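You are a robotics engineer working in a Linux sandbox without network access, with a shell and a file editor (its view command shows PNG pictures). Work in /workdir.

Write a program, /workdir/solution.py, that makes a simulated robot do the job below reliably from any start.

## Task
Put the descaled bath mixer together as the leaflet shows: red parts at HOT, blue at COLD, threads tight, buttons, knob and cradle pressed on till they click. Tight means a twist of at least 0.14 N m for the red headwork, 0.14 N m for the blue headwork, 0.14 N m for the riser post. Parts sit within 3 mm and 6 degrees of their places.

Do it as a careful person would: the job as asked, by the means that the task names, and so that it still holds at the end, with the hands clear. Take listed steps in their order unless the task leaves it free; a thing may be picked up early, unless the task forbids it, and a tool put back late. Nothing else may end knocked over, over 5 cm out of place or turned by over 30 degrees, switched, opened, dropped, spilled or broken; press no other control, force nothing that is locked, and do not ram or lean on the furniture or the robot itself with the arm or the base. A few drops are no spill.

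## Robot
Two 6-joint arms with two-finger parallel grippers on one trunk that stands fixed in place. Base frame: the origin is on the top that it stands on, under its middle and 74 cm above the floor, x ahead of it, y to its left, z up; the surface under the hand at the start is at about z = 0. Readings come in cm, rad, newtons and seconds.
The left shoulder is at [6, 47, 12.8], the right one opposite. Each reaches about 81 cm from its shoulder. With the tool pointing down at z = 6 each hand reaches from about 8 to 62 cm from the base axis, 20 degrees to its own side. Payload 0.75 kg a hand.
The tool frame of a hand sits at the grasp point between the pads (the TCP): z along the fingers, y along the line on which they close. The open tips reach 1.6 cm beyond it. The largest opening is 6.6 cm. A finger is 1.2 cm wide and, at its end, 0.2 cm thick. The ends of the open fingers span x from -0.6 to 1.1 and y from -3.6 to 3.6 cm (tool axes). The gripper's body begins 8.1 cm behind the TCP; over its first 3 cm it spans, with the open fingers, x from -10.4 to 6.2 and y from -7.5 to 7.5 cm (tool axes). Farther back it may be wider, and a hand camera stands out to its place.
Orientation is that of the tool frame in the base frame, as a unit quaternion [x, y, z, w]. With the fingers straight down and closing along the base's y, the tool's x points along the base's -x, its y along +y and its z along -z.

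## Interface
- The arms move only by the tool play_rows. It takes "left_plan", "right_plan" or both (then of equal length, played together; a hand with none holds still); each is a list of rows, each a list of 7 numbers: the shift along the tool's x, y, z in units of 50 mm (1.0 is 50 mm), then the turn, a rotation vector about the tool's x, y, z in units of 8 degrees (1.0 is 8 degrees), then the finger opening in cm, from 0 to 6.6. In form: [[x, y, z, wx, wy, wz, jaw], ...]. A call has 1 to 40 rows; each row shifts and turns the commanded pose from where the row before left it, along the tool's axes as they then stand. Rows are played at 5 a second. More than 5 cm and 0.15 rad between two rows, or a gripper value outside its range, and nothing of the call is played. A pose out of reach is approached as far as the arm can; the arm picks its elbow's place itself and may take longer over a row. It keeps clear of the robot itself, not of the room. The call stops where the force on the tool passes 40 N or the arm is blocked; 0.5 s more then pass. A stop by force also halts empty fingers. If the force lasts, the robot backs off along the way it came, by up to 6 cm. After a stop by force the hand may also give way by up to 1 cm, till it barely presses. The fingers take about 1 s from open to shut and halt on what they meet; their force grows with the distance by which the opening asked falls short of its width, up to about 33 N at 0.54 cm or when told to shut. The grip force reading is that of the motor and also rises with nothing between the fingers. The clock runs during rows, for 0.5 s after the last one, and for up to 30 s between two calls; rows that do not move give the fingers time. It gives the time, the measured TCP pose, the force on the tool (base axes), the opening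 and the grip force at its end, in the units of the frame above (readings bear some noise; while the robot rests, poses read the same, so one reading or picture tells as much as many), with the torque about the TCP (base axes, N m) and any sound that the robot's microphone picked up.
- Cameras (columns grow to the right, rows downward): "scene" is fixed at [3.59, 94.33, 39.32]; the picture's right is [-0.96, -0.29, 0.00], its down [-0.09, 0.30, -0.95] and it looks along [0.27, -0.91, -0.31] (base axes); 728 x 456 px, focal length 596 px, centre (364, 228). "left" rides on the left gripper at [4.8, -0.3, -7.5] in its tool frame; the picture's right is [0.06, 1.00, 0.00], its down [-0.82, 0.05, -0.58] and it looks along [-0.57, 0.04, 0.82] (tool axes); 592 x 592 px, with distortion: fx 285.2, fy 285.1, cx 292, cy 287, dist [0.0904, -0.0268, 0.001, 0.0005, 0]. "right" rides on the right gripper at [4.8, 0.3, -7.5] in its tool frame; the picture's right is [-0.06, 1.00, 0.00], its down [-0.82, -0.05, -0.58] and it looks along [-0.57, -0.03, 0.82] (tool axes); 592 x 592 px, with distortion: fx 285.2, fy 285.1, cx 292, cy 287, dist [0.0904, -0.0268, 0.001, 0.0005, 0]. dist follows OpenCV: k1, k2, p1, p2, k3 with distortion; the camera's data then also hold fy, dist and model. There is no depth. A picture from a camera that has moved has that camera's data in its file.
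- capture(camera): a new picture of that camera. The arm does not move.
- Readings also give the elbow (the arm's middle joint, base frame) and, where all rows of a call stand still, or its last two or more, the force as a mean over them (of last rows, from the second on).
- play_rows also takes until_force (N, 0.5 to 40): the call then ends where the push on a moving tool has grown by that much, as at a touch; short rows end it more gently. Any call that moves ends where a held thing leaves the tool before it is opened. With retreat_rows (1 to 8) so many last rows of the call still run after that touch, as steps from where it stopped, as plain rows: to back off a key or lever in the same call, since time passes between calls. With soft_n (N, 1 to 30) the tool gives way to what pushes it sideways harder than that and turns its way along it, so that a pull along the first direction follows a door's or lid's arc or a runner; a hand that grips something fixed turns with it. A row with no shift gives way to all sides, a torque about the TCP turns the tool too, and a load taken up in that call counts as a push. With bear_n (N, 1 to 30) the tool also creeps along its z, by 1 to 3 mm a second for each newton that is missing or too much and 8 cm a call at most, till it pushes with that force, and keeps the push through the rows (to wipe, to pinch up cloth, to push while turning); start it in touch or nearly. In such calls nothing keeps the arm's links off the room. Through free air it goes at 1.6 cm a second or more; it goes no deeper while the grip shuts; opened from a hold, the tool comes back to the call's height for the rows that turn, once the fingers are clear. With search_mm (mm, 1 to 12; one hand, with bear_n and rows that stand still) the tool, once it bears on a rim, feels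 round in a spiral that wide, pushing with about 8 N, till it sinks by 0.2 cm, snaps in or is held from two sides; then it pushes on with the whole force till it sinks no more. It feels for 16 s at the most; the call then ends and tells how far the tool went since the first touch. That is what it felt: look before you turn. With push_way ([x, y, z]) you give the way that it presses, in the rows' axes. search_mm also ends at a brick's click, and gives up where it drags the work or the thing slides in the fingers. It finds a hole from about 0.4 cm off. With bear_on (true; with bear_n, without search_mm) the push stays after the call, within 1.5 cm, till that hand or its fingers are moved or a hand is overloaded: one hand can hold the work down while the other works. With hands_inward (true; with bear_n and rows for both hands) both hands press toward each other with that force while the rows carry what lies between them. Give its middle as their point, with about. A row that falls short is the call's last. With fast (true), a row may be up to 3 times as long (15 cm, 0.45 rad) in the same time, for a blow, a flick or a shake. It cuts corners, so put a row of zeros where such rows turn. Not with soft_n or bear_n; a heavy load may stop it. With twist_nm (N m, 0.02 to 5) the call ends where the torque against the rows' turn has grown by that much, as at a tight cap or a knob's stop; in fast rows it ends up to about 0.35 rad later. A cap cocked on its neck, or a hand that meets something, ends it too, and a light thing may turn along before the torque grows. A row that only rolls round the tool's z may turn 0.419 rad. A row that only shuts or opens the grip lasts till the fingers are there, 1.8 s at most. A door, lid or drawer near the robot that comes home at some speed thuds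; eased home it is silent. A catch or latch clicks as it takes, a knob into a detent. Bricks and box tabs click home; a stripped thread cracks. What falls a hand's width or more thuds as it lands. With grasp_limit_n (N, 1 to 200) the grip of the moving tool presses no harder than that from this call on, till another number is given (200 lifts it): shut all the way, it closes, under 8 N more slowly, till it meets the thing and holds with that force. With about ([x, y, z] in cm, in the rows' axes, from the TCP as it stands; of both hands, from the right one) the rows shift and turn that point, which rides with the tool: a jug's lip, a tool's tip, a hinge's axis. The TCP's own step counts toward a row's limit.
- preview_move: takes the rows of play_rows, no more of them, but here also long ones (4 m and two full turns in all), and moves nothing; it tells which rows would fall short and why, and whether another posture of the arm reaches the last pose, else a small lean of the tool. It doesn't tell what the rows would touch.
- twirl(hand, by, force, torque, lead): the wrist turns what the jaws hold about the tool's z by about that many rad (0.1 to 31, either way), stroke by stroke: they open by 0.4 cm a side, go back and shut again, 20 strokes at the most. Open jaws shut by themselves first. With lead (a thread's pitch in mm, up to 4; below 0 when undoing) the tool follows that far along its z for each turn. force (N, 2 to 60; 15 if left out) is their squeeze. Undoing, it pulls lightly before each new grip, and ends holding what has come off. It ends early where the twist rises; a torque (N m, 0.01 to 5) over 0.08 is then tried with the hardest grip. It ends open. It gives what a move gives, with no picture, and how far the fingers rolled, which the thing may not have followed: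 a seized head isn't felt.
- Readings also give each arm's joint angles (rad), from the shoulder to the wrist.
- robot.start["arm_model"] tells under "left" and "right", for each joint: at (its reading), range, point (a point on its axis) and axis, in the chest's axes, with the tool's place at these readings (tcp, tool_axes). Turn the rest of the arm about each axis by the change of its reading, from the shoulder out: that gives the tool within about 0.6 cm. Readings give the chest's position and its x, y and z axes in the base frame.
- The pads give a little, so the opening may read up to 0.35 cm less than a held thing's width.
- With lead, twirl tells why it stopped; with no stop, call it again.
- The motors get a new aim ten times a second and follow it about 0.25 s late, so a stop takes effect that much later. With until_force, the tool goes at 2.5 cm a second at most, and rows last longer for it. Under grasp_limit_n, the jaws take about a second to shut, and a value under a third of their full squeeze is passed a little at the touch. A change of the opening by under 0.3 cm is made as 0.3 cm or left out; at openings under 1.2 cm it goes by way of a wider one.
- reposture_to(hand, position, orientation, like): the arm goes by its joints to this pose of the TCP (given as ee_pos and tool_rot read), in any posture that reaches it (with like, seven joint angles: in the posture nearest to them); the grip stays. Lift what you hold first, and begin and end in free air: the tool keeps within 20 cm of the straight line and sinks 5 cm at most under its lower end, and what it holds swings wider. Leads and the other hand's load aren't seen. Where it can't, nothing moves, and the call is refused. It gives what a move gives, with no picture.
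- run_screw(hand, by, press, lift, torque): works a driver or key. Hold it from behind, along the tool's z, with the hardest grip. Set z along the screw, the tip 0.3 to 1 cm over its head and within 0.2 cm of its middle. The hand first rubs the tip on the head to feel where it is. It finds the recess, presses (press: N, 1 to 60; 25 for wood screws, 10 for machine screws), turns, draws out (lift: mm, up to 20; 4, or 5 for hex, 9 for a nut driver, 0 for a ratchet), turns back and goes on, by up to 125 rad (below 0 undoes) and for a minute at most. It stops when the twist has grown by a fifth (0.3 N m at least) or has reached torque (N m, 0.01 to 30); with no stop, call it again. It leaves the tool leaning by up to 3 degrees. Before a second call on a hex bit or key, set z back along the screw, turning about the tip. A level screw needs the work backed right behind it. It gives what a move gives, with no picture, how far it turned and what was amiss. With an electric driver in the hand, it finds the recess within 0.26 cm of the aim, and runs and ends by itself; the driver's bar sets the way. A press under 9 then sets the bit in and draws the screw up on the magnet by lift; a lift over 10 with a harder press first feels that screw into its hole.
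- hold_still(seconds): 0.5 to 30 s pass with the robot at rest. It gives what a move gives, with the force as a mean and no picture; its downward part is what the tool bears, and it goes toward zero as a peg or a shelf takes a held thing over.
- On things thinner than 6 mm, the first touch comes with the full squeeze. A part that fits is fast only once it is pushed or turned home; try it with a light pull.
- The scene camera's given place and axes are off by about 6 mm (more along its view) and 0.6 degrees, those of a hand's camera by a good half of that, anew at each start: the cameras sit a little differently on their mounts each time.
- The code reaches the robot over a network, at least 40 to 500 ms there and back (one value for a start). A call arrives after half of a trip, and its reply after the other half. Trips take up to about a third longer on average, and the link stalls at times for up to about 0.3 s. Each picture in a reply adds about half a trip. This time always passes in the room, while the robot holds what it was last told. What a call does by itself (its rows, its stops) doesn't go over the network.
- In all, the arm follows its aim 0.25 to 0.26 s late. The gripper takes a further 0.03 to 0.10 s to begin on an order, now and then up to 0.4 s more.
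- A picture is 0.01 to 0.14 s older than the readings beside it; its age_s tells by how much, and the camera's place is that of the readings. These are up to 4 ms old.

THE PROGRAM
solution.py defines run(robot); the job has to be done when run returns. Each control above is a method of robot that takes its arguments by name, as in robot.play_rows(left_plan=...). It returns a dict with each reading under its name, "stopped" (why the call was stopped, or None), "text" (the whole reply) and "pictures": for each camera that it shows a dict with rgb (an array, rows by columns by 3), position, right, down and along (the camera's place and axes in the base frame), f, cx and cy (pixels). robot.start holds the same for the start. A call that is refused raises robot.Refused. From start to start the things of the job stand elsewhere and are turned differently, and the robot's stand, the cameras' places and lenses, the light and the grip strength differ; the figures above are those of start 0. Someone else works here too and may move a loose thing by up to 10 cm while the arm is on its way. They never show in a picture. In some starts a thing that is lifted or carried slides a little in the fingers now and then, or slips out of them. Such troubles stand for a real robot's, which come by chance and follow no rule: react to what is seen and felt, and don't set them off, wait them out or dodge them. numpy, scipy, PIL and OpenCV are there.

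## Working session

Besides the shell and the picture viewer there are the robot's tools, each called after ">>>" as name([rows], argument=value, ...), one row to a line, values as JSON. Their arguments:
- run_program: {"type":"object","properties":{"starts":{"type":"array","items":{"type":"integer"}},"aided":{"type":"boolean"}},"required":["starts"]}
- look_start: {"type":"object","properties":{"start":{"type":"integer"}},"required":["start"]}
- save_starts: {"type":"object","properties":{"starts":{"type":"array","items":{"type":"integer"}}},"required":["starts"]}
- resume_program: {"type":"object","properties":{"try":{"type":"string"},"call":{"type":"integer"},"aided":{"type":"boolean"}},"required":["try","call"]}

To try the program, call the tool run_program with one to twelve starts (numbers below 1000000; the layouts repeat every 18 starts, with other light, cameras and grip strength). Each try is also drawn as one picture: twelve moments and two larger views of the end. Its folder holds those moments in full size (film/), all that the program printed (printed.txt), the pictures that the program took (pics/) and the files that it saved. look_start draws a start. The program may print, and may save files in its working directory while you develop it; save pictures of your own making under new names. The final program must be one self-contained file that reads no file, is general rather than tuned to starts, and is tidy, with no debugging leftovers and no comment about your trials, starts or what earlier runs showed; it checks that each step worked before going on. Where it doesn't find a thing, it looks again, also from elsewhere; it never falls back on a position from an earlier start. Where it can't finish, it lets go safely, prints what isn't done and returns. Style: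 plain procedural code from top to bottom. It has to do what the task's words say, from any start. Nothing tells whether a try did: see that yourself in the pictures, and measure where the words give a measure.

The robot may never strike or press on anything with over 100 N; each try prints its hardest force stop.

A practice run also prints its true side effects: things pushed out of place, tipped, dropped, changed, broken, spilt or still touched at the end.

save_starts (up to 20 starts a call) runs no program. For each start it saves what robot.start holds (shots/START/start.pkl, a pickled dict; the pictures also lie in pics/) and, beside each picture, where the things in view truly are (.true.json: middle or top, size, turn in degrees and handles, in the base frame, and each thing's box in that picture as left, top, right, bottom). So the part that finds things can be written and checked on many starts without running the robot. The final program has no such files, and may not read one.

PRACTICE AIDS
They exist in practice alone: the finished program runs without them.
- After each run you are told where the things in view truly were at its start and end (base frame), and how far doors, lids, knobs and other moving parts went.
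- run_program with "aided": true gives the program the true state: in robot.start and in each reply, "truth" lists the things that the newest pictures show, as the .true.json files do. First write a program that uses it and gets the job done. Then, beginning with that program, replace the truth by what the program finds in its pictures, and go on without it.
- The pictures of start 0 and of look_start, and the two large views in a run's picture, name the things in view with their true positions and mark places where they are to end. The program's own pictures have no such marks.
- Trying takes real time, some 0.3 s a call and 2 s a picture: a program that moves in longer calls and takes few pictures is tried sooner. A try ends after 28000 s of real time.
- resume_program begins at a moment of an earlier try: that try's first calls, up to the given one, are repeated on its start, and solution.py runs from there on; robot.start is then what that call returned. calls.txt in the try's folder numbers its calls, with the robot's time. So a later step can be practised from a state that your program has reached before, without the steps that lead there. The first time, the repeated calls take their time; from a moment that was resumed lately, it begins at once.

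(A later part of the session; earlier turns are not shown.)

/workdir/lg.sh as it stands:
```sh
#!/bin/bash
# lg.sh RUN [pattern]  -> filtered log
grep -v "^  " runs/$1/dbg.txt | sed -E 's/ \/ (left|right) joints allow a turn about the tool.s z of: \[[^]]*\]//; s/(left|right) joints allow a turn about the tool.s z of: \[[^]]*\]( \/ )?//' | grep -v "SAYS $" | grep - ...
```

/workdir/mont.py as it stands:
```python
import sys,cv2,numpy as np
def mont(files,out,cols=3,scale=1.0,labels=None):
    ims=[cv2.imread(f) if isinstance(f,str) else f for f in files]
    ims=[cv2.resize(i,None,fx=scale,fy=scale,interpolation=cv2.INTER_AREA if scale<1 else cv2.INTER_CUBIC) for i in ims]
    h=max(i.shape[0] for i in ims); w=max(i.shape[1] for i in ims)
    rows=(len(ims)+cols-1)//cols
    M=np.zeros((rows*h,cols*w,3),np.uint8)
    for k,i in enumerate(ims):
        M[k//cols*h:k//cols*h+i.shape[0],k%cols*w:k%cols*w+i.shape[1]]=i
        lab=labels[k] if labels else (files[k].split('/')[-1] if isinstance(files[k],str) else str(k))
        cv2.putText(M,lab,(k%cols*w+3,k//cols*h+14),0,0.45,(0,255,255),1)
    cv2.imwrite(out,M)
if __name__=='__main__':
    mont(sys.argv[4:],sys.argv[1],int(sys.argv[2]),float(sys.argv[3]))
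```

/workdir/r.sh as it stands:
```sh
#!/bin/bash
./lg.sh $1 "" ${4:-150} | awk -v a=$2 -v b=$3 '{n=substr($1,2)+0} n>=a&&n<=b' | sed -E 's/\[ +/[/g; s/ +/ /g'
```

```bash
cd /workdir && cat devhook.py; cat lib.py; cat t_held2.py; ls; ls runs | tail -40
```

```text
"""dev: wraps the robot so that every call and reply is recorded; dbg() goes to dbg.txt"""
import pickle,time,os,cv2,numpy as np
T0=time.time(); REC=[]; LAST={'t':0.0,'n':0,'truth':None}
def dbg(*a,level=1):
    with np.printoptions(precision=2,suppress=True,linewidth=220):
        s=' '.join(('%.3g'%x if isinstance(x,(float,np.floating)) else str(x)) for x in a)
    with open('dbg.txt','a') as f: f.write(('  ' if level>1 else '')+'[%d %.0fs] '%(LAST['n'],LAST['t'])+s+'\n')
def keep(name,k,r):
    d={a:b for a,b in r.items() if a!='pictures'}; d['pictures']={}
    for c,p in r.get('pictures',{}).items():
        f='im%04d_%s.png'%(LAST['n'],c[0]); cv2.imwrite(f,p['rgb'][:,:,::-1]); d['pictures'][c]=dict({a:b for a,b in p.items() if a!='rgb'},file=f)
    LAST['t']=r.get('time',LAST['t']); LAST['truth']=r.get('truth',LAST['truth'])
    with open('rec.pkl','ab') as f: pickle.dump((LAST['n'],name,k,d,time.time()-T0),f)
def stash(kind,**k):
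    with open('stash.pkl','ab') as f: pickle.dump((LAST['n'],kind,k),f)
class Wrap:
    def __init__(s,robot): s.r=robot; s.start=robot.start; s.Refused=robot.Refused; keep('start',{},robot.start)
    def __getattr__(s,name):
        def f(**k):
            r=getattr(s.r,name)(**k); LAST['n']+=1; keep(name,k,r); return r
        return f
"""dev: load the src modules into one namespace, plus helpers for old recordings"""
import os
os.environ.setdefault('OMP_NUM_THREADS','1'); os.environ.setdefault('OPENBLAS_NUM_THREADS','1')
import glob,pickle,sys,time
def dbg(*a,**k): pass
for _f in sorted(glob.glob('/workdir/src/p*.py')): exec(compile(open(_f).read(),_f,'exec'))
np.set_printoptions(precision=2,suppress=True,linewidth=170); cv2.setNumThreads(1)
from mont import mont
deg=np.degrees; rad=np.radians
if 'clear_pixels' not in globals():
    def clear_pixels(v):
        m=ARM[v['hand']]['inside'].astype(np.uint8)
        cv2.fillPoly(m,[np.array([[0,235],[205,205],[205,250],[60,592],[0,592]]),np.array([[592,235],[378,205],[378,250],[510,592],[592,592]])],0); return m>0
def load_old(run):
    st=pickle.load(open(f'/workdir/shots/{run.split("start")[1]}/start.pkl','rb')); read_arm_model(st)
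    for h in HANDS: read_camera(h,st); ARM[h].pop('mount_seen',None)
    V=[]; prev={}
    for d in pickle.load(open(f'/workdir/runs/{run}/log.pkl','rb')):
        h=d['h']
        if d['kind']=='play':
            q=solve(h,read_pose(h,d))
            if h in prev: ARM[h]['play']=np.clip(ARM[h]['play']+(q-prev[h])/0.004,-1,1)
            prev[h]=q
        else:
            pic=dict(d['cam'],rgb=cv2.imread(f'/workdir/runs/{run}/'+d['file'])[:,:,::-1].copy())
            v=make_view(h,pic,6.6); v['thing']=d.get('thing'); v['truth']=d.get('truth'); v['name']=run[4:]+' '+d['file'][2:5]; V.append(v)
    return V
def load_cal(run):
    V=load_old(run); cal,cams=pickle.load(open(f'/workdir/runs/{run}/cal.pkl','rb'))
    for h in HANDS: ARM[h]['cal']=cal[h]
    for v,c in zip(V,cams): v['camera']=c
    return V
def records(run):
    out=[]
    with open(f'/workdir/runs/{run}/rec.pkl','rb') as f:
        while True:
            try: out.append(pickle.load(f))
            except EOFError: return out
def stashes(run):
    out=[]
    with open(f'/workdir/runs/{run}/stash.pkl','rb') as f:
        while True:
            try: out.append(pickle.load(f))
            except EOFError: return out
def with_rgb(run,d):
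    d=dict(d,pictures={c:dict(p,rgb=cv2.imread(f'/workdir/runs/{run}/'+p['file'])[:,:,::-1].copy()) for c,p in d['pictures'].items()}); return d
def boot(run):
    R=records(run); st=with_rgb(run,R[0][3]); read_arm_model(st)
    for h in HANDS: ARM[h].pop('mount_seen',None); ARM[h].pop('q',None); read_camera(h,st)
    return R
def load_views(run,tags=None):
    R={r[0]:r for r in boot(run)}; V=[]
    for n,kind,k in stashes(run):
        if kind=='view' and (tags is None or k['tag'] in tags):
            h=k['hand']; ARM[h]['play']=k['play']; v=make_view(h,with_rgb(run,R[n][3])['pictures'][h],k['jaw'])
            v.update(tag=k['tag'],n=n,name=run[4:]+' %d'%n,meta=k); V.append(v)
    return V
def bgr(v): return v['rgb'][:,:,::-1].copy()
import json
def truth(s):
    out=[]
    for f in glob.glob(f'/workdir/shots/{int(s)%18}/pics/*.true.json'):
        d=json.load(open(f)); d=d['things'] if isinstance(d,dict) else d
        for t in d:
            if not any(t['name']==o['name'] and t.get('centre')==o.get('centre') for o in out): out.append(t)
    return out
def overlay(v,shape,pose,out=400,pad=1.25,col=(0,255,0),more=()):
    u=project(v,local(v['camera'],carry(pose,shape['centres'])))[0]; c=(u.min(0)+u.max(0))/2; h=min(np.ptp(u,axis=0).max()*pad/2+4,330); s=out/2/h
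    M=np.array([[s,0,out/2-s*c[0]],[0,s,out/2-s*c[1]]]); im=cv2.warpAffine(bgr(v),M,(out,out),flags=cv2.INTER_CUBIC)
    for sh,po,cl in [(shape,pose,col)]*any(col)+list(more):
        e,m,a,l=outline_points(v,sh,po)
        for p in m@M[:,:2].T+M[:,2]: cv2.circle(im,tuple(np.int32(p*16).tolist()),14,cl,-1,cv2.LINE_AA,4)
    return im

def load_any(run,fresh=False):
    """calibrated views of any run (cached)"""
    old=int(run[:3])<7
    V=load_old(run) if old else load_views(run,['survey'])
    f=f'/workdir/runs/{run}/cal3.pkl'
    if fresh or not os.path.exists(f):
        calibrate(V); pickle.dump(({h:ARM[h]['cal'] for h in HANDS},[v['camera'] for v in V],JOB['cloud']),open(f,'wb'))
    cal,cams,JOB['cloud']=pickle.load(open(f,'rb'))
    for h in HANDS: ARM[h]['cal']=cal[h]
    for v,c in zip(V,cams): v['camera']=c
    return V

def load_state(run,n):
    """THINGS, cal and level as they were at the last look up to call n"""
    boot(run); k=[k for m,kind,k in stashes(run) if kind=='view' and m<=n][-1]
    for h in HANDS: ARM[h]['cal']=k['cal'][h]
    JOB['level']=k['level']; THINGS[:]=[new_thing(a,p) for a,p in k['things'] if a in KINDS]
    return k

def load_snap(run,n=None):
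    """ARM, THINGS, JOB from the last state snapshot up to call n; gives the step"""
    boot(run); f=[f for f in sorted(glob.glob(f'/workdir/runs/{run}/state*.pkl')) if n is None or int(f[-8:-4])<=n][-1]
    A,T,J,k,m=pickle.load(open(f,'rb'))
    for h in HANDS: ARM[h].update(A[h])
    for t in T: t['shape']=t['shape'] or KINDS[t['kind']][0]
    THINGS[:]=T; JOB.update(J); return STEPS[k]
from lib import *
import collections
D=sum([pickle.load(open(f'held_{k}.pkl','rb')) for k in (0,1)],[])
def foot(p,q):
    d=p[0]-q[0]; d=d-q[1][:,2]*(d@q[1][:,2]); return norm(d)
def choose(H,nom,pen,keys,lam=0):
    def sc(k):
        g=gap(H[k][0],nom); c=carry(H[k][0],local(nom,PAD))-PAD
        return H[k][1]-pen*(k!=(0,0))-lam*(norm(c)/0.3+abs(g[4])/0.1)
    return max([k for k in H if keys(k)],key=sc)
rules={'single':(9,lambda k:True,0),'all.05':(.05,lambda k:True,0),'all.06':(.06,lambda k:True,0),'all.08':(.08,lambda k:True,0),'cross.06':(.06,lambda k:0 in k,0),'all.05l':(.045,lambda k:True,.005)}
for name,(pen,keys,lam) in rules.items():
    inc=collections.Counter(); harm=collections.Counter(); bad=collections.Counter()
    for run,kind,seq,res in D:
        nom=inverse(seq[0][1]); P=[H[choose(H,nom,pen,keys,lam)][0] for H in res]; k=kind.split()[-1]
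        if foot(*P)>0.15: inc[k]+=1
        fin=inverse(seq[-1][2] or seq[-1][1])
        for p in P:
            if foot(p,fin)>0.2: (harm if len(seq)==2 else bad)[k]+=1
    print(name,'| inconsistent',sum(inc.values()),dict(inc),'| off(ok runs)',sum(harm.values()),dict(harm),'| off(pecked)',sum(bad.values()),dict(bad))
for run,kind,seq,res in D:
    if len(seq)>3:
        nom=inverse(seq[0][1]); s=''
        for H in res:
            k=choose(H,nom,.01,lambda k:True,.01); s+=' | %.2f %.0fdeg -> %s %.2f %.0fdeg d%.2f'%(H[0,0][1],deg(gap(H[0,0][0],nom)[4]),k,H[k][1],deg(gap(H[k][0],nom)[4]),foot(H[k][0],H[0,0][0]))
        print(run,seq[0][0],kind,len(seq),s)
__pycache__
a.txt
b.txt
base0.py
bench.py
boot.py
build.py
col.pkl
crops.py
crops2.py
dev0.py
devhook.py
ed.py
errm.py
find0.txt
find1.txt
find4.txt
find5.txt
fing.pkl
fr.py
gt.py
held.pkl
held_0.pkl
held_1.pkl
inst_button.pkl
inst_cradle.pkl
inst_handle.pkl
inst_handset.pkl
inst_headwork.pkl
inst_jumper.pkl
inst_knob.pkl
inst_mixer.pkl
inst_piston.pkl
inst_riser.pkl
inst_shroud.pkl
kin.py
kin0.py
lg.sh
lib.py
m_dev.py
m_exp.py
m_fric.py
m_map.py
m_survey.py
mats.pkl
mont.py
old
pics
r.sh
refine.py
runs
sfm.py
shots
solution.py
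src
start0
t_b.py
t_b2.py
t_b3.py
t_bias.py
t_c.py
t_cal.py
t_cloud.py
t_col.py
t_col2.py
t_e.py
t_find.py
t_fing.py
t_fing2.py
t_fing3.py
t_fol.py
t_force.py
t_fr.py
t_grip.py
t_grp.py
t_h.py
t_held0.py
t_held1.py
t_held2.py
t_knob.py
t_leaf.py
t_map.py
t_mat.py
t_peg.py
t_plan.py
t_reach.py
t_rect.py
t_t.py
t_tw.py
t_v.py
t_x.py
tab.py
v
010_start6
010_start8
011_start0
011_start1
011_start2
011_start4
012_start18
012_start21
012_start26
012_start33
012_start35
012_start50
013_start15
013_start16
013_start17
013_start19
013_start20
013_start22
013_start24
013_start25
013_start28
013_start44
014_start29
014_start36
014_start39
014_start41
014_start45
014_start48
015_start108
015_start109
015_start110
015_start111
015_start112
015_start113
015_start114
015_start115
015_start116
015_start117
015_start118
015_start119
```

```bash
cd /workdir && cat t_held1.py t_held0.py; df -h /workdir | tail -1; du -sh runs
```

```text
from lib import *
E=pickle.load(open('held.pkl','rb')); part=int(sys.argv[1]); runs=sorted({e[0] for e in E})[part::2]; out=[]
for run in runs:
    R={r[0]:r for r in boot(run)}; S={n:k for n,kind,k in stashes(run)}
    for _,kind,seq in [e for e in E if e[0]==run and len(e[2])>1]:
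        res=[]
        for n,g,g2 in seq[:2]:
            k=S[n]; h=k['hand']; ARM[h]['cal']=k['cal'][h]; ARM[h]['play']=k['play']
            v=make_view(h,with_rgb(run,R[n][3])['pictures'][h],k['jaw']); inside=dict(v,clear=clear_pixels(v),camera=camera_mount(h))
            pose=inverse(seq[0][1]); sh=KINDS[kind][0]; a=min(0.2,0.3/norm(carry(pose,sh['centres'])-PAD).max()); H={}
            for si,shift in enumerate(((0,0,0),(.3,0,0),(-.3,0,0),(0,0,.35),(0,0,-.35))):
                for t in (0,-1,1,-2,2):
                    slid=chain((PAD+shift-rot_y(t*a)@PAD,rot_y(t*a)),pose)
                    p,e=fit(sh,slid,[inside],spread_about(slid,PAD,(0.12,0.03,0.1,0.015,0.06,0.05)),(0.36,0.15,0.08) if (si,t)==(0,0) else (0.25,0.12,0.08))
                    H[si,t]=(p,e,(np.minimum(outline_points(inside,sh,p)[3],8)/8).sum())
            res.append(H)
        out.append((run,kind,seq,res))
pickle.dump(out,open(f'held_{part}.pkl','wb'))
"""collect held looks -> held.pkl (light: file names only)"""
from lib import *
import re
out=[]
for r in sorted(glob.glob('runs/01[2345]_*')):
    run=r[5:]; L=open(r+'/dbg.txt').read(); S=[(n,k) for n,kind,k in stashes(run) if kind=='view']; seq=[]
    for i,(n,k) in enumerate(S):
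        if k['held'] and re.search(r'\[%d \S+ held'%n,L): seq.append((n,k['grip'],S[i+1][1]['grip'] if i+1<len(S) and S[i+1][1]['hand']==k['hand'] else None)); kind=k['held']
        elif not k['held'] and seq: out.append((run,kind,seq)); seq=[]
    if seq: out.append((run,kind,seq))
pickle.dump(out,open('held.pkl','wb'))
import collections
print(collections.Counter((k.split()[-1],min(len(s),6)) for r,k,s in out).most_common())
/dev/vda        252G   26G   56G  31% /
24G	runs
```

```bash
cd /workdir && ./lg.sh 015_start115 "cradle|TURN|push|HEARD|seat\?|PLAN|SETBACK" | tail -60 | cut -c1-170 | head -45
```

```text
[618 1211s] seat? [-0.13  0.01 -0.03] [0.22 3.76]
[618 1211s] TURN cradle 10.6 3.76
[620 1220s] part cradle [ 0.32  0.5  -0.05  0.27 -0.31 -0.06] [0.6 1.  1. ]
[622 1224s] SETBACK something is in the fingers' way
[624 1227s] seat? [-0.17  0.05 -0.03] [0.51 3.7 ]
[624 1227s] TURN cradle 10.7 3.7
[627 1239s] part cradle [ 0.28 -0.68 -0.19  0.27  0.22  0.1 ] [0.65 1.   1.  ]
[636 1250s] part cradle [ 0.26  0.06 -0.21  0.49  0.01  2.76] [0.65 1.   1.  ]
[636 1250s] seat? [-0.    0.03 -0.02] [0.49 3.89]
[636 1250s] TURN cradle 10.8 3.89
[638 1259s] part cradle [-0.37 -1.06  0.08 -0.94  0.27  0.15] [0.61 1.   1.  ]
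[640 1263s] SETBACK something is in the fingers' way
[642 1267s] seat? [ 0.1  -0.03 -0.01] [0.53 4.04]
[642 1267s] TURN cradle 11.8 4.04
[645 1278s] part cradle [-0.01  1.62 -0.12  0.28 -0.23  0.1 ] [0.64 1.   1.  ]
[654 1289s] part cradle [-0.25  1.01 -0.26  0.4   0.1   1.81] [0.63 1.   1.  ]
[654 1289s] seat? [-0.1  -0.01 -0.03] [0.41 3.9 ]
[654 1289s] TURN cradle 12.1 3.9
[656 1298s] part cradle [-0.05  0.04 -0.15 -0.48 -0.08 -0.29] [0.62 1.   1.  ]
[658 1302s] SETBACK something is in the fingers' way
[660 1305s] seat? [-0.11 -0.01 -0.04] [0.09 3.61]
[660 1305s] TURN cradle 12.6 3.61
[663 1317s] part cradle [-0.01 -1.62  0.14  0.52  0.54  0.33] [0.62 1.   1.  ]
[665 1320s] SETBACK something is in the fingers' way
[667 1323s] seat? [ 0.05 -0.04 -0.03] [0.71 3.94]
[667 1323s] TURN cradle 11.9 3.94
[669 1332s] part cradle [ 0.03  0.94 -0.03 -0.14 -0.24 -0.14] [0.64 1.   1.  ]
[678 1342s] part cradle [-0.28 -0.39 -0.11  0.16  0.2   2.86] [0.64 1.   1.  ]
[678 1342s] seat? [ 0.03 -0.03 -0.01] [0.26 3.67]
[678 1342s] TURN cradle 13.3 3.67
[681 1354s] part cradle [-0.22  1.27  0.11  0.33 -0.   -0.03] [0.64 1.   1.  ]
[685 1360s] SETBACK something is in the fingers' way
[687 1364s] seat? [-0.09 -0.04 -0.  ] [0.53 3.64]
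[687 1364s] TURN cradle 13.6 3.64
[689 1373s] part cradle [ 0.25 -0.18  0.03 -0.14 -0.74 -0.09] [0.61 1.   1.  ]
[691 1377s] SETBACK something is in the fingers' way
[693 1380s] seat? [-0.07 -0.01  0.  ] [0.65 3.56]
[693 1380s] TURN cradle 13.6 3.56
[696 1392s] part cradle [-0.09 -0.6   0.15 -0.15  0.49  0.13] [0.64 1.   1.  ]
[705 1402s] part cradle [ 0.21 -0.95  0.29  0.09  0.27  2.72] [0.65 1.   1.  ]
[705 1402s] seat? [0.1  0.01 0.03] [0.29 3.82]
[705 1402s] TURN cradle 13.7 3.82
[707 1412s] part cradle [-0.1  -0.9   0.07 -0.99  0.59  0.81] [0.62 1.   1.  ]
[709 1416s] SETBACK something is in the fingers' way
[711 1418s] seat? [ 0.18 -0.02  0.04] [1.25 4.63]
```

```bash
cd /workdir && ./lg.sh 015_start115 "PLAN cradle" ; ./r.sh 015_start115 540 590 140; for r in runs/01[345]_*; do r=${r#runs/}; n=$(./lg.sh $r "PLAN cradle" | head -1 | sed -E 's/^\[([0-9]+).*/\1/'); [ -n "$n" ] && { echo "== $r"; ./r.sh $r $n 9999 200 | grep -E "PLAN cradle|seat\?|push|HEARD|PRESS|TURN|DONE" | awk '/DONE/{print; exit} {print}' | head -12 | sed -E 's/^\[[0-9]+ [0-9]+s\] //; s/push ([0-9]+) .*/p\1/; s/HEARD.*/click/; s/PLAN cradle ([0-9.]+) cradle (direct|relay) (left|right) (\([^)]*\)).*/\2 \4/; s/seat\? \[[^]]*\] /seat/; s/PRESS.*/PRESS/' | tr '\n' ' '; echo; }; done
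```

```text
[526 1052s] PLAN cradle 3.55 cradle direct right (0, 0, -20) [ 41.23 -38.9    3.03]
[540 1077s] bring 0.20 [0.13 0.08 1.68] [6.3 5.4 2.6]
[541 1079s] bring -0.30 [-0. 0.08 4.07] [6. 4.7 2.7]
[542 1081s] push 12 [-0.38 -0.52 -0.3 ] [1.3 10.9 8.7]
[543 1083s] push 18 [-0.34 -1.86 -2.22] [0.1 10.9 15.1]
[544 1084s] push 24 [0.33 -6.54 -10.15] [0.5 9. 20. ]
[548 1089s] mixer [-0.06 -0.1 0.13 0.03 0.19 -0.41] 0.507
[548 1089s] part cradle [-0.44 0.24 0.51 0.45 0.28 2.16] [0.64 1. 1. ]
[548 1089s] seat? [-0.03 -0.04 0.05] [0.54 3.27]
[548 1089s] PRESS 1.85 right [0.19 0.34 -0.92]
[550 1096s] mixer [-0.06 -0.04 -0.03 0.08 -0.02 0.37] 0.615
[550 1096s] part cradle [-0.97 -0.57 0.9 -0.25 3.14 1.54] [0.61 1. 1. ]
[555 1105s] push 16 [-0.65 -1.75 -0.28] [5.9 11.6 20.6]
[556 1107s] HEARD snap
[556 1107s] push 22 [-1.97 -4.23 -0.83] [5.8 12.2 26. ]
[560 1112s] mixer [0.21 0.41 0.05 0.02 -0.08 -0.07] 0.608
[560 1112s] part cradle [-0.12 -0.19 0.5 0.38 -0.48 -0.64] [0.59 1. 1. ]
[560 1112s] seat? [0.02 -0.01 0.05] [0.62 3.87]
[560 1112s] TURN cradle 5.71 3.87
[562 1119s] part cradle [-0.24 0.29 -0.33 -0.14 0.67 -0.3 ] [0.65 1. 1. ]
[565 1124s] at part [-1.21 1.18 -0.05] [-3. -3.8 -0.3]
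[566 1125s] opening 1.75
[567 1125s] held [0.11 0.05 -0.56 -0.14 0.41 -0.23] [0.62 1. 1. ]
[567 1125s] mixer [-0.03 0.03 -0.01 -0.09 -0.1 0.15] 0.636
[572 1131s] mixer [-0.09 -0.4 -0.79 0.18 -0.14 -0.84] 0.558
[572 1131s] part cradle [0.55 0.98 0.24 0.56 0.12 2.86] [0.65 1. 1. ]
[572 1131s] seat? [-0.09 0.07 0.02] [0.58 4.12]
[572 1131s] TURN cradle 7.19 4.12
[574 1133s] part cradle [-0.05 0.7 0.14 0.12 0.13 0.06] [0.66 1. 1. ]
[576 1137s] at part [0.62 -0.11 0.56] [6.5 5.7 2.5]
[577 1138s] opening 1.75
[578 1138s] held [1.32 0.06 -0.61 -0.09 1.03 -0.03] [0.63 1. 1. ]
[578 1138s] mixer [0.2 -0.07 0.62 -0.16 0.15 0.97] 0.631
[583 1144s] mixer [-0.21 0.12 0.2 -0.08 0.08 -0.41] 0.585
[583 1144s] part cradle [-0.27 0.12 -0.43 0.45 0.22 3.1 ] [0.65 1. 1. ]
[583 1144s] seat? [-0.02 -0.02 -0.04] [0.51 3.62]
[583 1144s] TURN cradle 8.8 3.62
[585 1146s] part cradle [0.06 0.35 0.14 -0.03 -0.08 0.02] [0.66 1. 1. ]
[587 1150s] at part [0.55 -0.38 0.67] [6.4 5.9 1.1]
[588 1151s] opening 1.75
[589 1151s] held [0.51 0.14 -0.78 -0.38 0.57 0.4 ] [0.61 1. 1. ]
[589 1151s] mixer [-0.12 0.32 0.03 0.05 -0.1 0.38] 0.61
== 013_start15
DONE 13 None 
== 013_start16
DONE 13 None 
== 013_start17
DONE 13 None 
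== 013_start19
DONE 13 None 
== 013_start20
DONE 13 None 
== 013_start22
DONE 13 None 
== 013_start24
DONE 13 None 
== 013_start25
DONE 13 None 
== 013_start28
DONE 13 None 
== 013_start44
DONE 13 None 
== 014_start29
DONE 6 None 
== 014_start36
DONE 6 None 
== 014_start39
DONE 6 None 
== 014_start41
DONE 6 None 
== 014_start45
DONE 6 None 
== 014_start48
DONE 6 None 
== 015_start108
DONE 15 None 
== 015_start109
DONE 15 None 
== 015_start110
DONE 15 None 
== 015_start111
DONE 15 None 
== 015_start113
DONE 15 None 
== 015_start114
DONE 15 None 
== 015_start115
DONE 15 None 
== 015_start116
DONE 15 None 
== 015_start117
DONE 15 None 
== 015_start118
DONE 15 None 
== 015_start119
DONE 15 None 
```

```bash
cd /workdir && cat > st.sh <<'EOF'
#!/bin/bash
# st.sh RUN KIND -> one-line digest of that step
./lg.sh $1 "" 200 | sed -E 's/\[ +/[/g; s/ +/ /g' | awk -v k="PLAN $2" 'index($0,k){on=1} on{print} on&&/DONE/{exit}' | grep -E "PLAN|seat\?|push|HEARD|PRESS|TURN|DONE|SETBACK|AGAIN|TRUE seated" | head -${3:-16} | sed -E 's/^\[[0-9]+ [0-9]+s\] //; s/push ([0-9]+) .*/p\1/; s/HEARD.*/click/; s/PLAN [a-z ]+ ([0-9.]+) [a-z ]+ (direct|relay) (left|right) (\([^)]*\)).*/\2 \4/; s/seat\? \[[^]]*\] /seat/; s/PRESS.*/PRESS/; s/AGAIN.*/AGAIN/; s/TRUE seated.*tilt (\S+) yaw (\S+).*/T(\1,\2)/' | tr '\n' ' '; echo
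EOF
chmod +x st.sh; for r in runs/01[345]_*; do r=${r#runs/}; echo -n "${r#0}: "; ./st.sh $r cradle; done
```

```text
13_start15: direct (0, 0, -10) p12 p18 T(0,0) seat[0.29 0.3 ] T(0,-8) SETBACK the cradle is not where it was AGAIN seat[0.39 -9.16] direct (0, 0, 10) p12 p18 T(0,0) seat[0.59 -0.52] T(0,51) SETBACK the cradle is not where it was 
13_start16: direct (0, 0, -10) p12 p18 T(0,1) seat[0.3 1.43] T(0,-16) p16 click p22 T(0,-17) DONE 14 None 
13_start17: relay (0, 0, 0) SETBACK stopped in row 5 (right hand): the held thing left the tool; the commanded pose is now the measured one AGAIN relay (0, 0, 0) AGAIN direct (0, 0, 10) p12 p18 T(0,0) seat[0.31 0.23] T(3,-115) SETBACK the cradle is not where it was AGAIN PLAN cradle inf SETBACK there is no way to take the cradle AGAIN 
13_start19: direct (0, 0, -20) p12 p18 T(0,-180) seat[0.09 -0.47] T(3,178) p16 click p22 T(0,-180) DONE 14 None 
13_start20: direct (0, 0, 0) p12 p18 T(0,1) seat[0.55 -0.1 ] T(0,42) SETBACK the cradle is not where it was AGAIN PLAN cradle inf SETBACK there is no way to take the cradle AGAIN PLAN cradle inf SETBACK there is no way to take the cradle AGAIN PLAN cradle inf SETBACK there is no way to take the cradle 
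13_start22: relay (0, 0, 0) AGAIN direct (0, 0, -10) p12 p18 T(0,0) seat[1.02 -0.24] T(0,-16) SETBACK the cradle is not where it was AGAIN seat[0.68 -15.68] direct (0, 0, 10) p12 p18 T(0,0) seat[0.54 -0.26] 
13_start24: direct (0, 0, -10) p12 p18 T(0,-1) seat[0.23 -0.55] T(0,-1) p16 click p22 T(0,-1) DONE 14 None 
13_start25: direct (0, 0, -20) p12 p18 T(0,0) seat[0.23 0.15] T(0,-81) SETBACK the cradle is not where it was AGAIN relay (1, 0.35, 100) SETBACK the fingers did not shut on the part AGAIN PLAN cradle inf SETBACK there is no way to take the cradle AGAIN DONE 13 a thing was not found 
13_start28: relay (0, 0, 0) AGAIN direct (0, 0, -10) p12 p18 T(0,0) seat[1.2 0.29] T(0,0) p16 click p22 T(0,1) DONE 14 None 
13_start44: relay (0, 0, 0) AGAIN direct (0, 0, 0) p12 p18 T(0,0) seat[0.17 0.46] T(0,0) p16 click p22 T(0,0) DONE 14 None 
14_start29: direct (0, 0, -10) p12 p18 click p24 T(0,0) seat[0.56 0.41] TURN cradle 1.36 40.5 T(0,2) SETBACK the cradle is not where it was AGAIN seat[0.07 2.29] DONE 7 None 
14_start36: direct (0, 0, -20) p12 p18 p24 T(0,1) seat[0.24 0.71] TURN cradle 2.15 -39.4 T(0,39) AGAIN seat[0.81 51.61] TURN cradle 1.03 51.6 T(0,0) seat[1.1 0.41] PRESS T(0,0) p16 
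14_start39: direct (0, 0, -20) p12 p18 T(0,178) seat[0.29 -1.4 ] TURN cradle 1.72 -41.5 T(0,-141) AGAIN seat[0.19 39.88] TURN cradle 1.47 39.9 T(0,-180) seat[0.4 -0.36] PRESS T(0,-180) p16 click 
14_start41: direct (0, 0, -20) p12 p18 p24 T(0,-3) seat[0.24 -3.09] TURN cradle 5.05 37 T(0,-40) AGAIN seat[0.36 -39.81] TURN cradle 3.87 -39.8 T(0,0) seat[0.42 0.24] PRESS T(0,0) click 
14_start45: direct (0, 0, -20) p12 p18 T(0,-1) seat[0.54 -0.82] TURN cradle 1.14 -40.9 T(0,40) AGAIN seat[0.43 39.57] TURN cradle 0.625 39.6 T(0,-1) seat[0.24 -0.56] PRESS T(0,-1) p16 click 
14_start48: direct (0, 0, 0) p12 p18 p24 T(0,1) seat[1.04 0.32] TURN cradle 0.618 -39.8 T(0,40) AGAIN seat[1.34 39.67] TURN cradle 0.371 39.7 T(0,0) seat[0.6 -0.1] PRESS T(0,0) p16 
15_start108: relay (0, 0, 0) AGAIN direct (0, 0, -10) p12 p18 p24 seat[1.1 0.54] PRESS p16 click p22 seat[0.55 0.13] DONE 16 None 
15_start109: direct (0, 0, -20) p12 p18 seat[0.41 -0.15] PRESS p16 click p22 seat[2.08 -0.51] DONE 16 None 
15_start110: direct (0, 0, 0) p12 p18 p24 seat[0.84 -0.43] PRESS p16 click p22 seat[1.53 -0.98] DONE 16 None 
15_start111: direct (0, 0, -20) p12 p18 p24 seat[0.25 5.07] TURN cradle 1.7 5.07 seat[0.28 0.43] PRESS click p16 seat[0.56 1.35] DONE 16 None 
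15_start112: 
15_start113: direct (0, 0, -20) p12 p18 seat[0.61 1.28] PRESS p16 click p22 seat[1.83 1.59] DONE 16 None 
15_start114: direct (0, 0, 0) p12 p18 p24 seat[0.31 0.03] PRESS p16 click p22 seat[0.23 1.19] DONE 16 None 
15_start115: direct (0, 0, -20) p12 p18 p24 seat[0.54 3.27] PRESS p16 click p22 seat[0.62 3.87] TURN cradle 5.71 3.87 seat[0.58 4.12] TURN cradle 7.19 4.12 seat[0.51 3.62] TURN cradle 8.8 3.62 seat[0.52 3.72] 
15_start116: relay (0, 0, 0) AGAIN direct (0, 0, 0) p12 p18 p24 seat[1.43 0.45] PRESS p16 click p22 seat[0.36 0.03] DONE 16 None 
15_start117: direct (0, 0, -20) p12 p18 seat[0.57 -0.02] PRESS p16 click p22 seat[0.38 -0.15] DONE 16 None 
15_start118: direct (0, 0, -20) p12 p18 seat[0.05 -0.35] PRESS click p16 seat[0.4 -0.79] DONE 16 None 
15_start119: direct (0, 0, -10) p12 p18 p24 seat[0.53 -0.34] PRESS p16 click p22 seat[0.94 -0.81] DONE 16 None 
```

```bash
cd /workdir && for k in knob "red button" "blue button"; do echo "--- $k"; for r in runs/015_*; do r=${r#runs/}; echo -n "${r#015_start}: "; ./st.sh $r "$k" 14; done; done
```

```text
--- knob
108: direct (0, 0, 0) p12 click p18 seat[0.5 0. ] DONE 10 None 
109: direct (0, 0, 0) click p12 seat[0.77 0. ] DONE 10 None 
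110: direct (0, 0, 0) click p12 seat[0.47 -0. ] DONE 10 None 
111: direct (0, 0, -10) p12 p18 click p24 seat[0.25 0. ] DONE 10 None 
112: direct (0, 0, 0) click p12 seat[3.08 -0. ] DONE 10 None 
113: direct (0, 0, 0) p12 click p18 seat[1.37 0. ] DONE 10 None 
114: direct (0, 0, 0) click p12 seat[1.47 0. ] DONE 10 None 
115: direct (0, 0, -10) p12 p18 click p24 seat[0.82 0. ] DONE 10 None 
116: direct (0, 0, 0) p12 click p18 seat[1.75 0. ] DONE 10 None 
117: direct (0, 0, 40) SETBACK the knob does not go onto its seat REPLAN 0.743 True SETBACK the knob does not go onto its seat REPLAN 2.27 True SETBACK the knob does not go onto its seat REPLAN 2.3 True SETBACK the knob does not go onto its seat REPLAN 3.71 True click p12 seat[1.87 -0. ] DONE 10 None 
118: direct (0, 0, 0) p12 p18 click p24 seat[2.17 -0. ] DONE 10 None 
119: direct (0, 0, 0) p12 click p18 seat[0.49 0. ] DONE 10 None 
--- red button
108: direct (1, 0, 0) p12 click p18 seat[0.69 -0. ] DONE 11 None 
109: direct (1, 0, 0) click seat[1.7 -0. ] DONE 11 None 
110: direct (1, 0, -30) click p12 seat[0.65 -0. ] DONE 11 None 
111: direct (1, 0, 30) seat[3.72 0. ] PRESS click seat[0.69 0. ] DONE 11 None 
112: direct (1, 0, 0) p12 p18 p24 seat[7.13 -0. ] AGAIN seat[15.11 -0. ] direct (1, 0, 0) SETBACK the red button does not go onto its seat REPLAN 1.76 True SETBACK the red button does not go onto its seat REPLAN 2.49 True SETBACK the red button does not go onto its seat REPLAN 4.13 True 
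113: direct (1, 0, 0) click p12 seat[1.7 0. ] DONE 11 None 
114: direct (1, 0, -10) click p12 seat[1.79 0. ] DONE 11 None 
115: direct (1, 0, 0) click seat[2.09 -0. ] DONE 11 None 
116: direct (1, 0, 0) click seat[0.85 -0. ] DONE 11 None 
117: direct (1, 0, 0) SETBACK the red button is not where it was AGAIN direct (1, 0, 0) click seat[1.97 0. ] DONE 11 None 
118: direct (1, 0, 0) click seat[2.92 -0. ] DONE 11 None 
119: direct (1, 0, 0) click seat[1.84 -0. ] DONE 11 None 
--- blue button
108: direct (1, 0, -20) SETBACK something is in the fingers' way direct (1, 0, 20) click p12 seat[1.4 0. ] DONE 13 None 
109: direct (1, 0, 30) seat[1.16 0. ] PRESS click seat[1.01 -0. ] DONE 13 None 
110: direct (1, 0, 0) click seat[5.49 -0. ] DONE 13 None 
111: direct (1, 0, 0) click seat[1.99 -0. ] DONE 13 None 
112: 
113: direct (1, 0, -20) click p12 seat[1.87 -0. ] DONE 13 None 
114: direct (1, 0, -60) seat[0.28 -0. ] PRESS click p16 seat[2.04 -0. ] DONE 13 None 
115: direct (1, 0, -10) click p12 seat[2.07 0. ] DONE 13 None 
116: direct (1, 0, -10) click seat[1.2 0. ] DONE 13 None 
117: direct (1, 0, 30) click p12 seat[1.62 0. ] DONE 13 None 
118: direct (1, 0, 20) click p12 seat[2.24 -0. ] DONE 13 None 
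119: direct (1, 0, 30) click p12 seat[6.96 0. ] DONE 13 None 
```

```bash
cd /workdir && for r in runs/01[345]_*; do r=${r#runs/}; echo -n "${r#0}: "; ./st.sh $r handset 12; done | grep -v ": $"
```

```text
13_start16: direct (0, 0, 70) SETBACK something is in the fingers' way direct (0, 0, 70) T(4,-1) seat[0.8 -0.37] DONE 15 None 
13_start19: direct (0, 0, -60) T(1,0) seat[0.21 0.34] DONE 15 None 
13_start24: direct (0, 0, -90) T(1,0) seat[0.89 -0.07] DONE 15 None 
13_start28: direct (0, 0, 60) T(2,0) seat[3.3 0.38] DONE 15 None 
13_start44: direct (0, 0, 100) T(7,0) seat[5.9 0.09] direct (0, 0, -90) T(3,0) seat[3.13 -0.11] DONE 15 None 
14_start29: direct (0, 0, 70) T(1,0) seat[1.19 0.24] DONE 8 None 
14_start36: direct (0, 0, 60) T(1,0) seat[1.72 0.41] DONE 8 None 
14_start39: direct (0, 0, -110) T(8,0) seat[1.63 0.02] DONE 8 None 
14_start41: direct (0, 0, 60) T(9,0) seat[0.52 -0.2 ] DONE 8 None 
14_start45: direct (0, 0, 60) T(4,0) seat[1.86 -0.19] DONE 8 None 
14_start48: direct (0, 0, 90) T(7,-1) seat[4.19 -0.78] AGAIN seat[7.25 -0.31] direct (0, 0, -80) T(1,0) seat[0.44 0.03] DONE 8 None 
15_start108: direct (0, 0, 60) seat[0.52 -0.05] DONE 17 None 
15_start109: direct (0, 0, 60) seat[5.92 -0.74] AGAIN seat[6.13 -0.35] direct (0, 0, -110) seat[1.47 0.32] DONE 17 None 
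15_start110: direct (0, 0, -90) seat[7.14 -0.16] AGAIN seat[6.93 -0.05] direct (0, 0, 100) seat[1.59 -0.2 ] DONE 17 None 
15_start111: direct (0, 0, -110) seat[2.01 2.62] DONE 17 None 
15_start113: direct (0, 0, 60) seat[4.95 0.4 ] AGAIN seat[5.84 0.63] direct (0, 0, -110) seat[1.27 0.7 ] DONE 17 None 
15_start114: direct (0, 0, 90) seat[1.51 -0.03] DONE 17 None 
15_start116: direct (0, 0, 100) SETBACK the part has moved in the fingers REPLAN inf False SETBACK there is no way to set the handset down REPLAN inf False SETBACK there is no way to set the handset down REPLAN inf False SETBACK there is no way to set the handset down REPLAN inf False SETBACK there is no way to set the handset down REPLAN inf False SETBACK there is no way to set the handset down 
15_start117: direct (0, 0, 60) seat[3.82 -0.09] DONE 17 None 
15_start118: direct (0, 0, 60) seat[1.99 0.09] DONE 17 None 
15_start119: direct (0, 0, 70) seat[3.17 -0.23] DONE 17 None 
```

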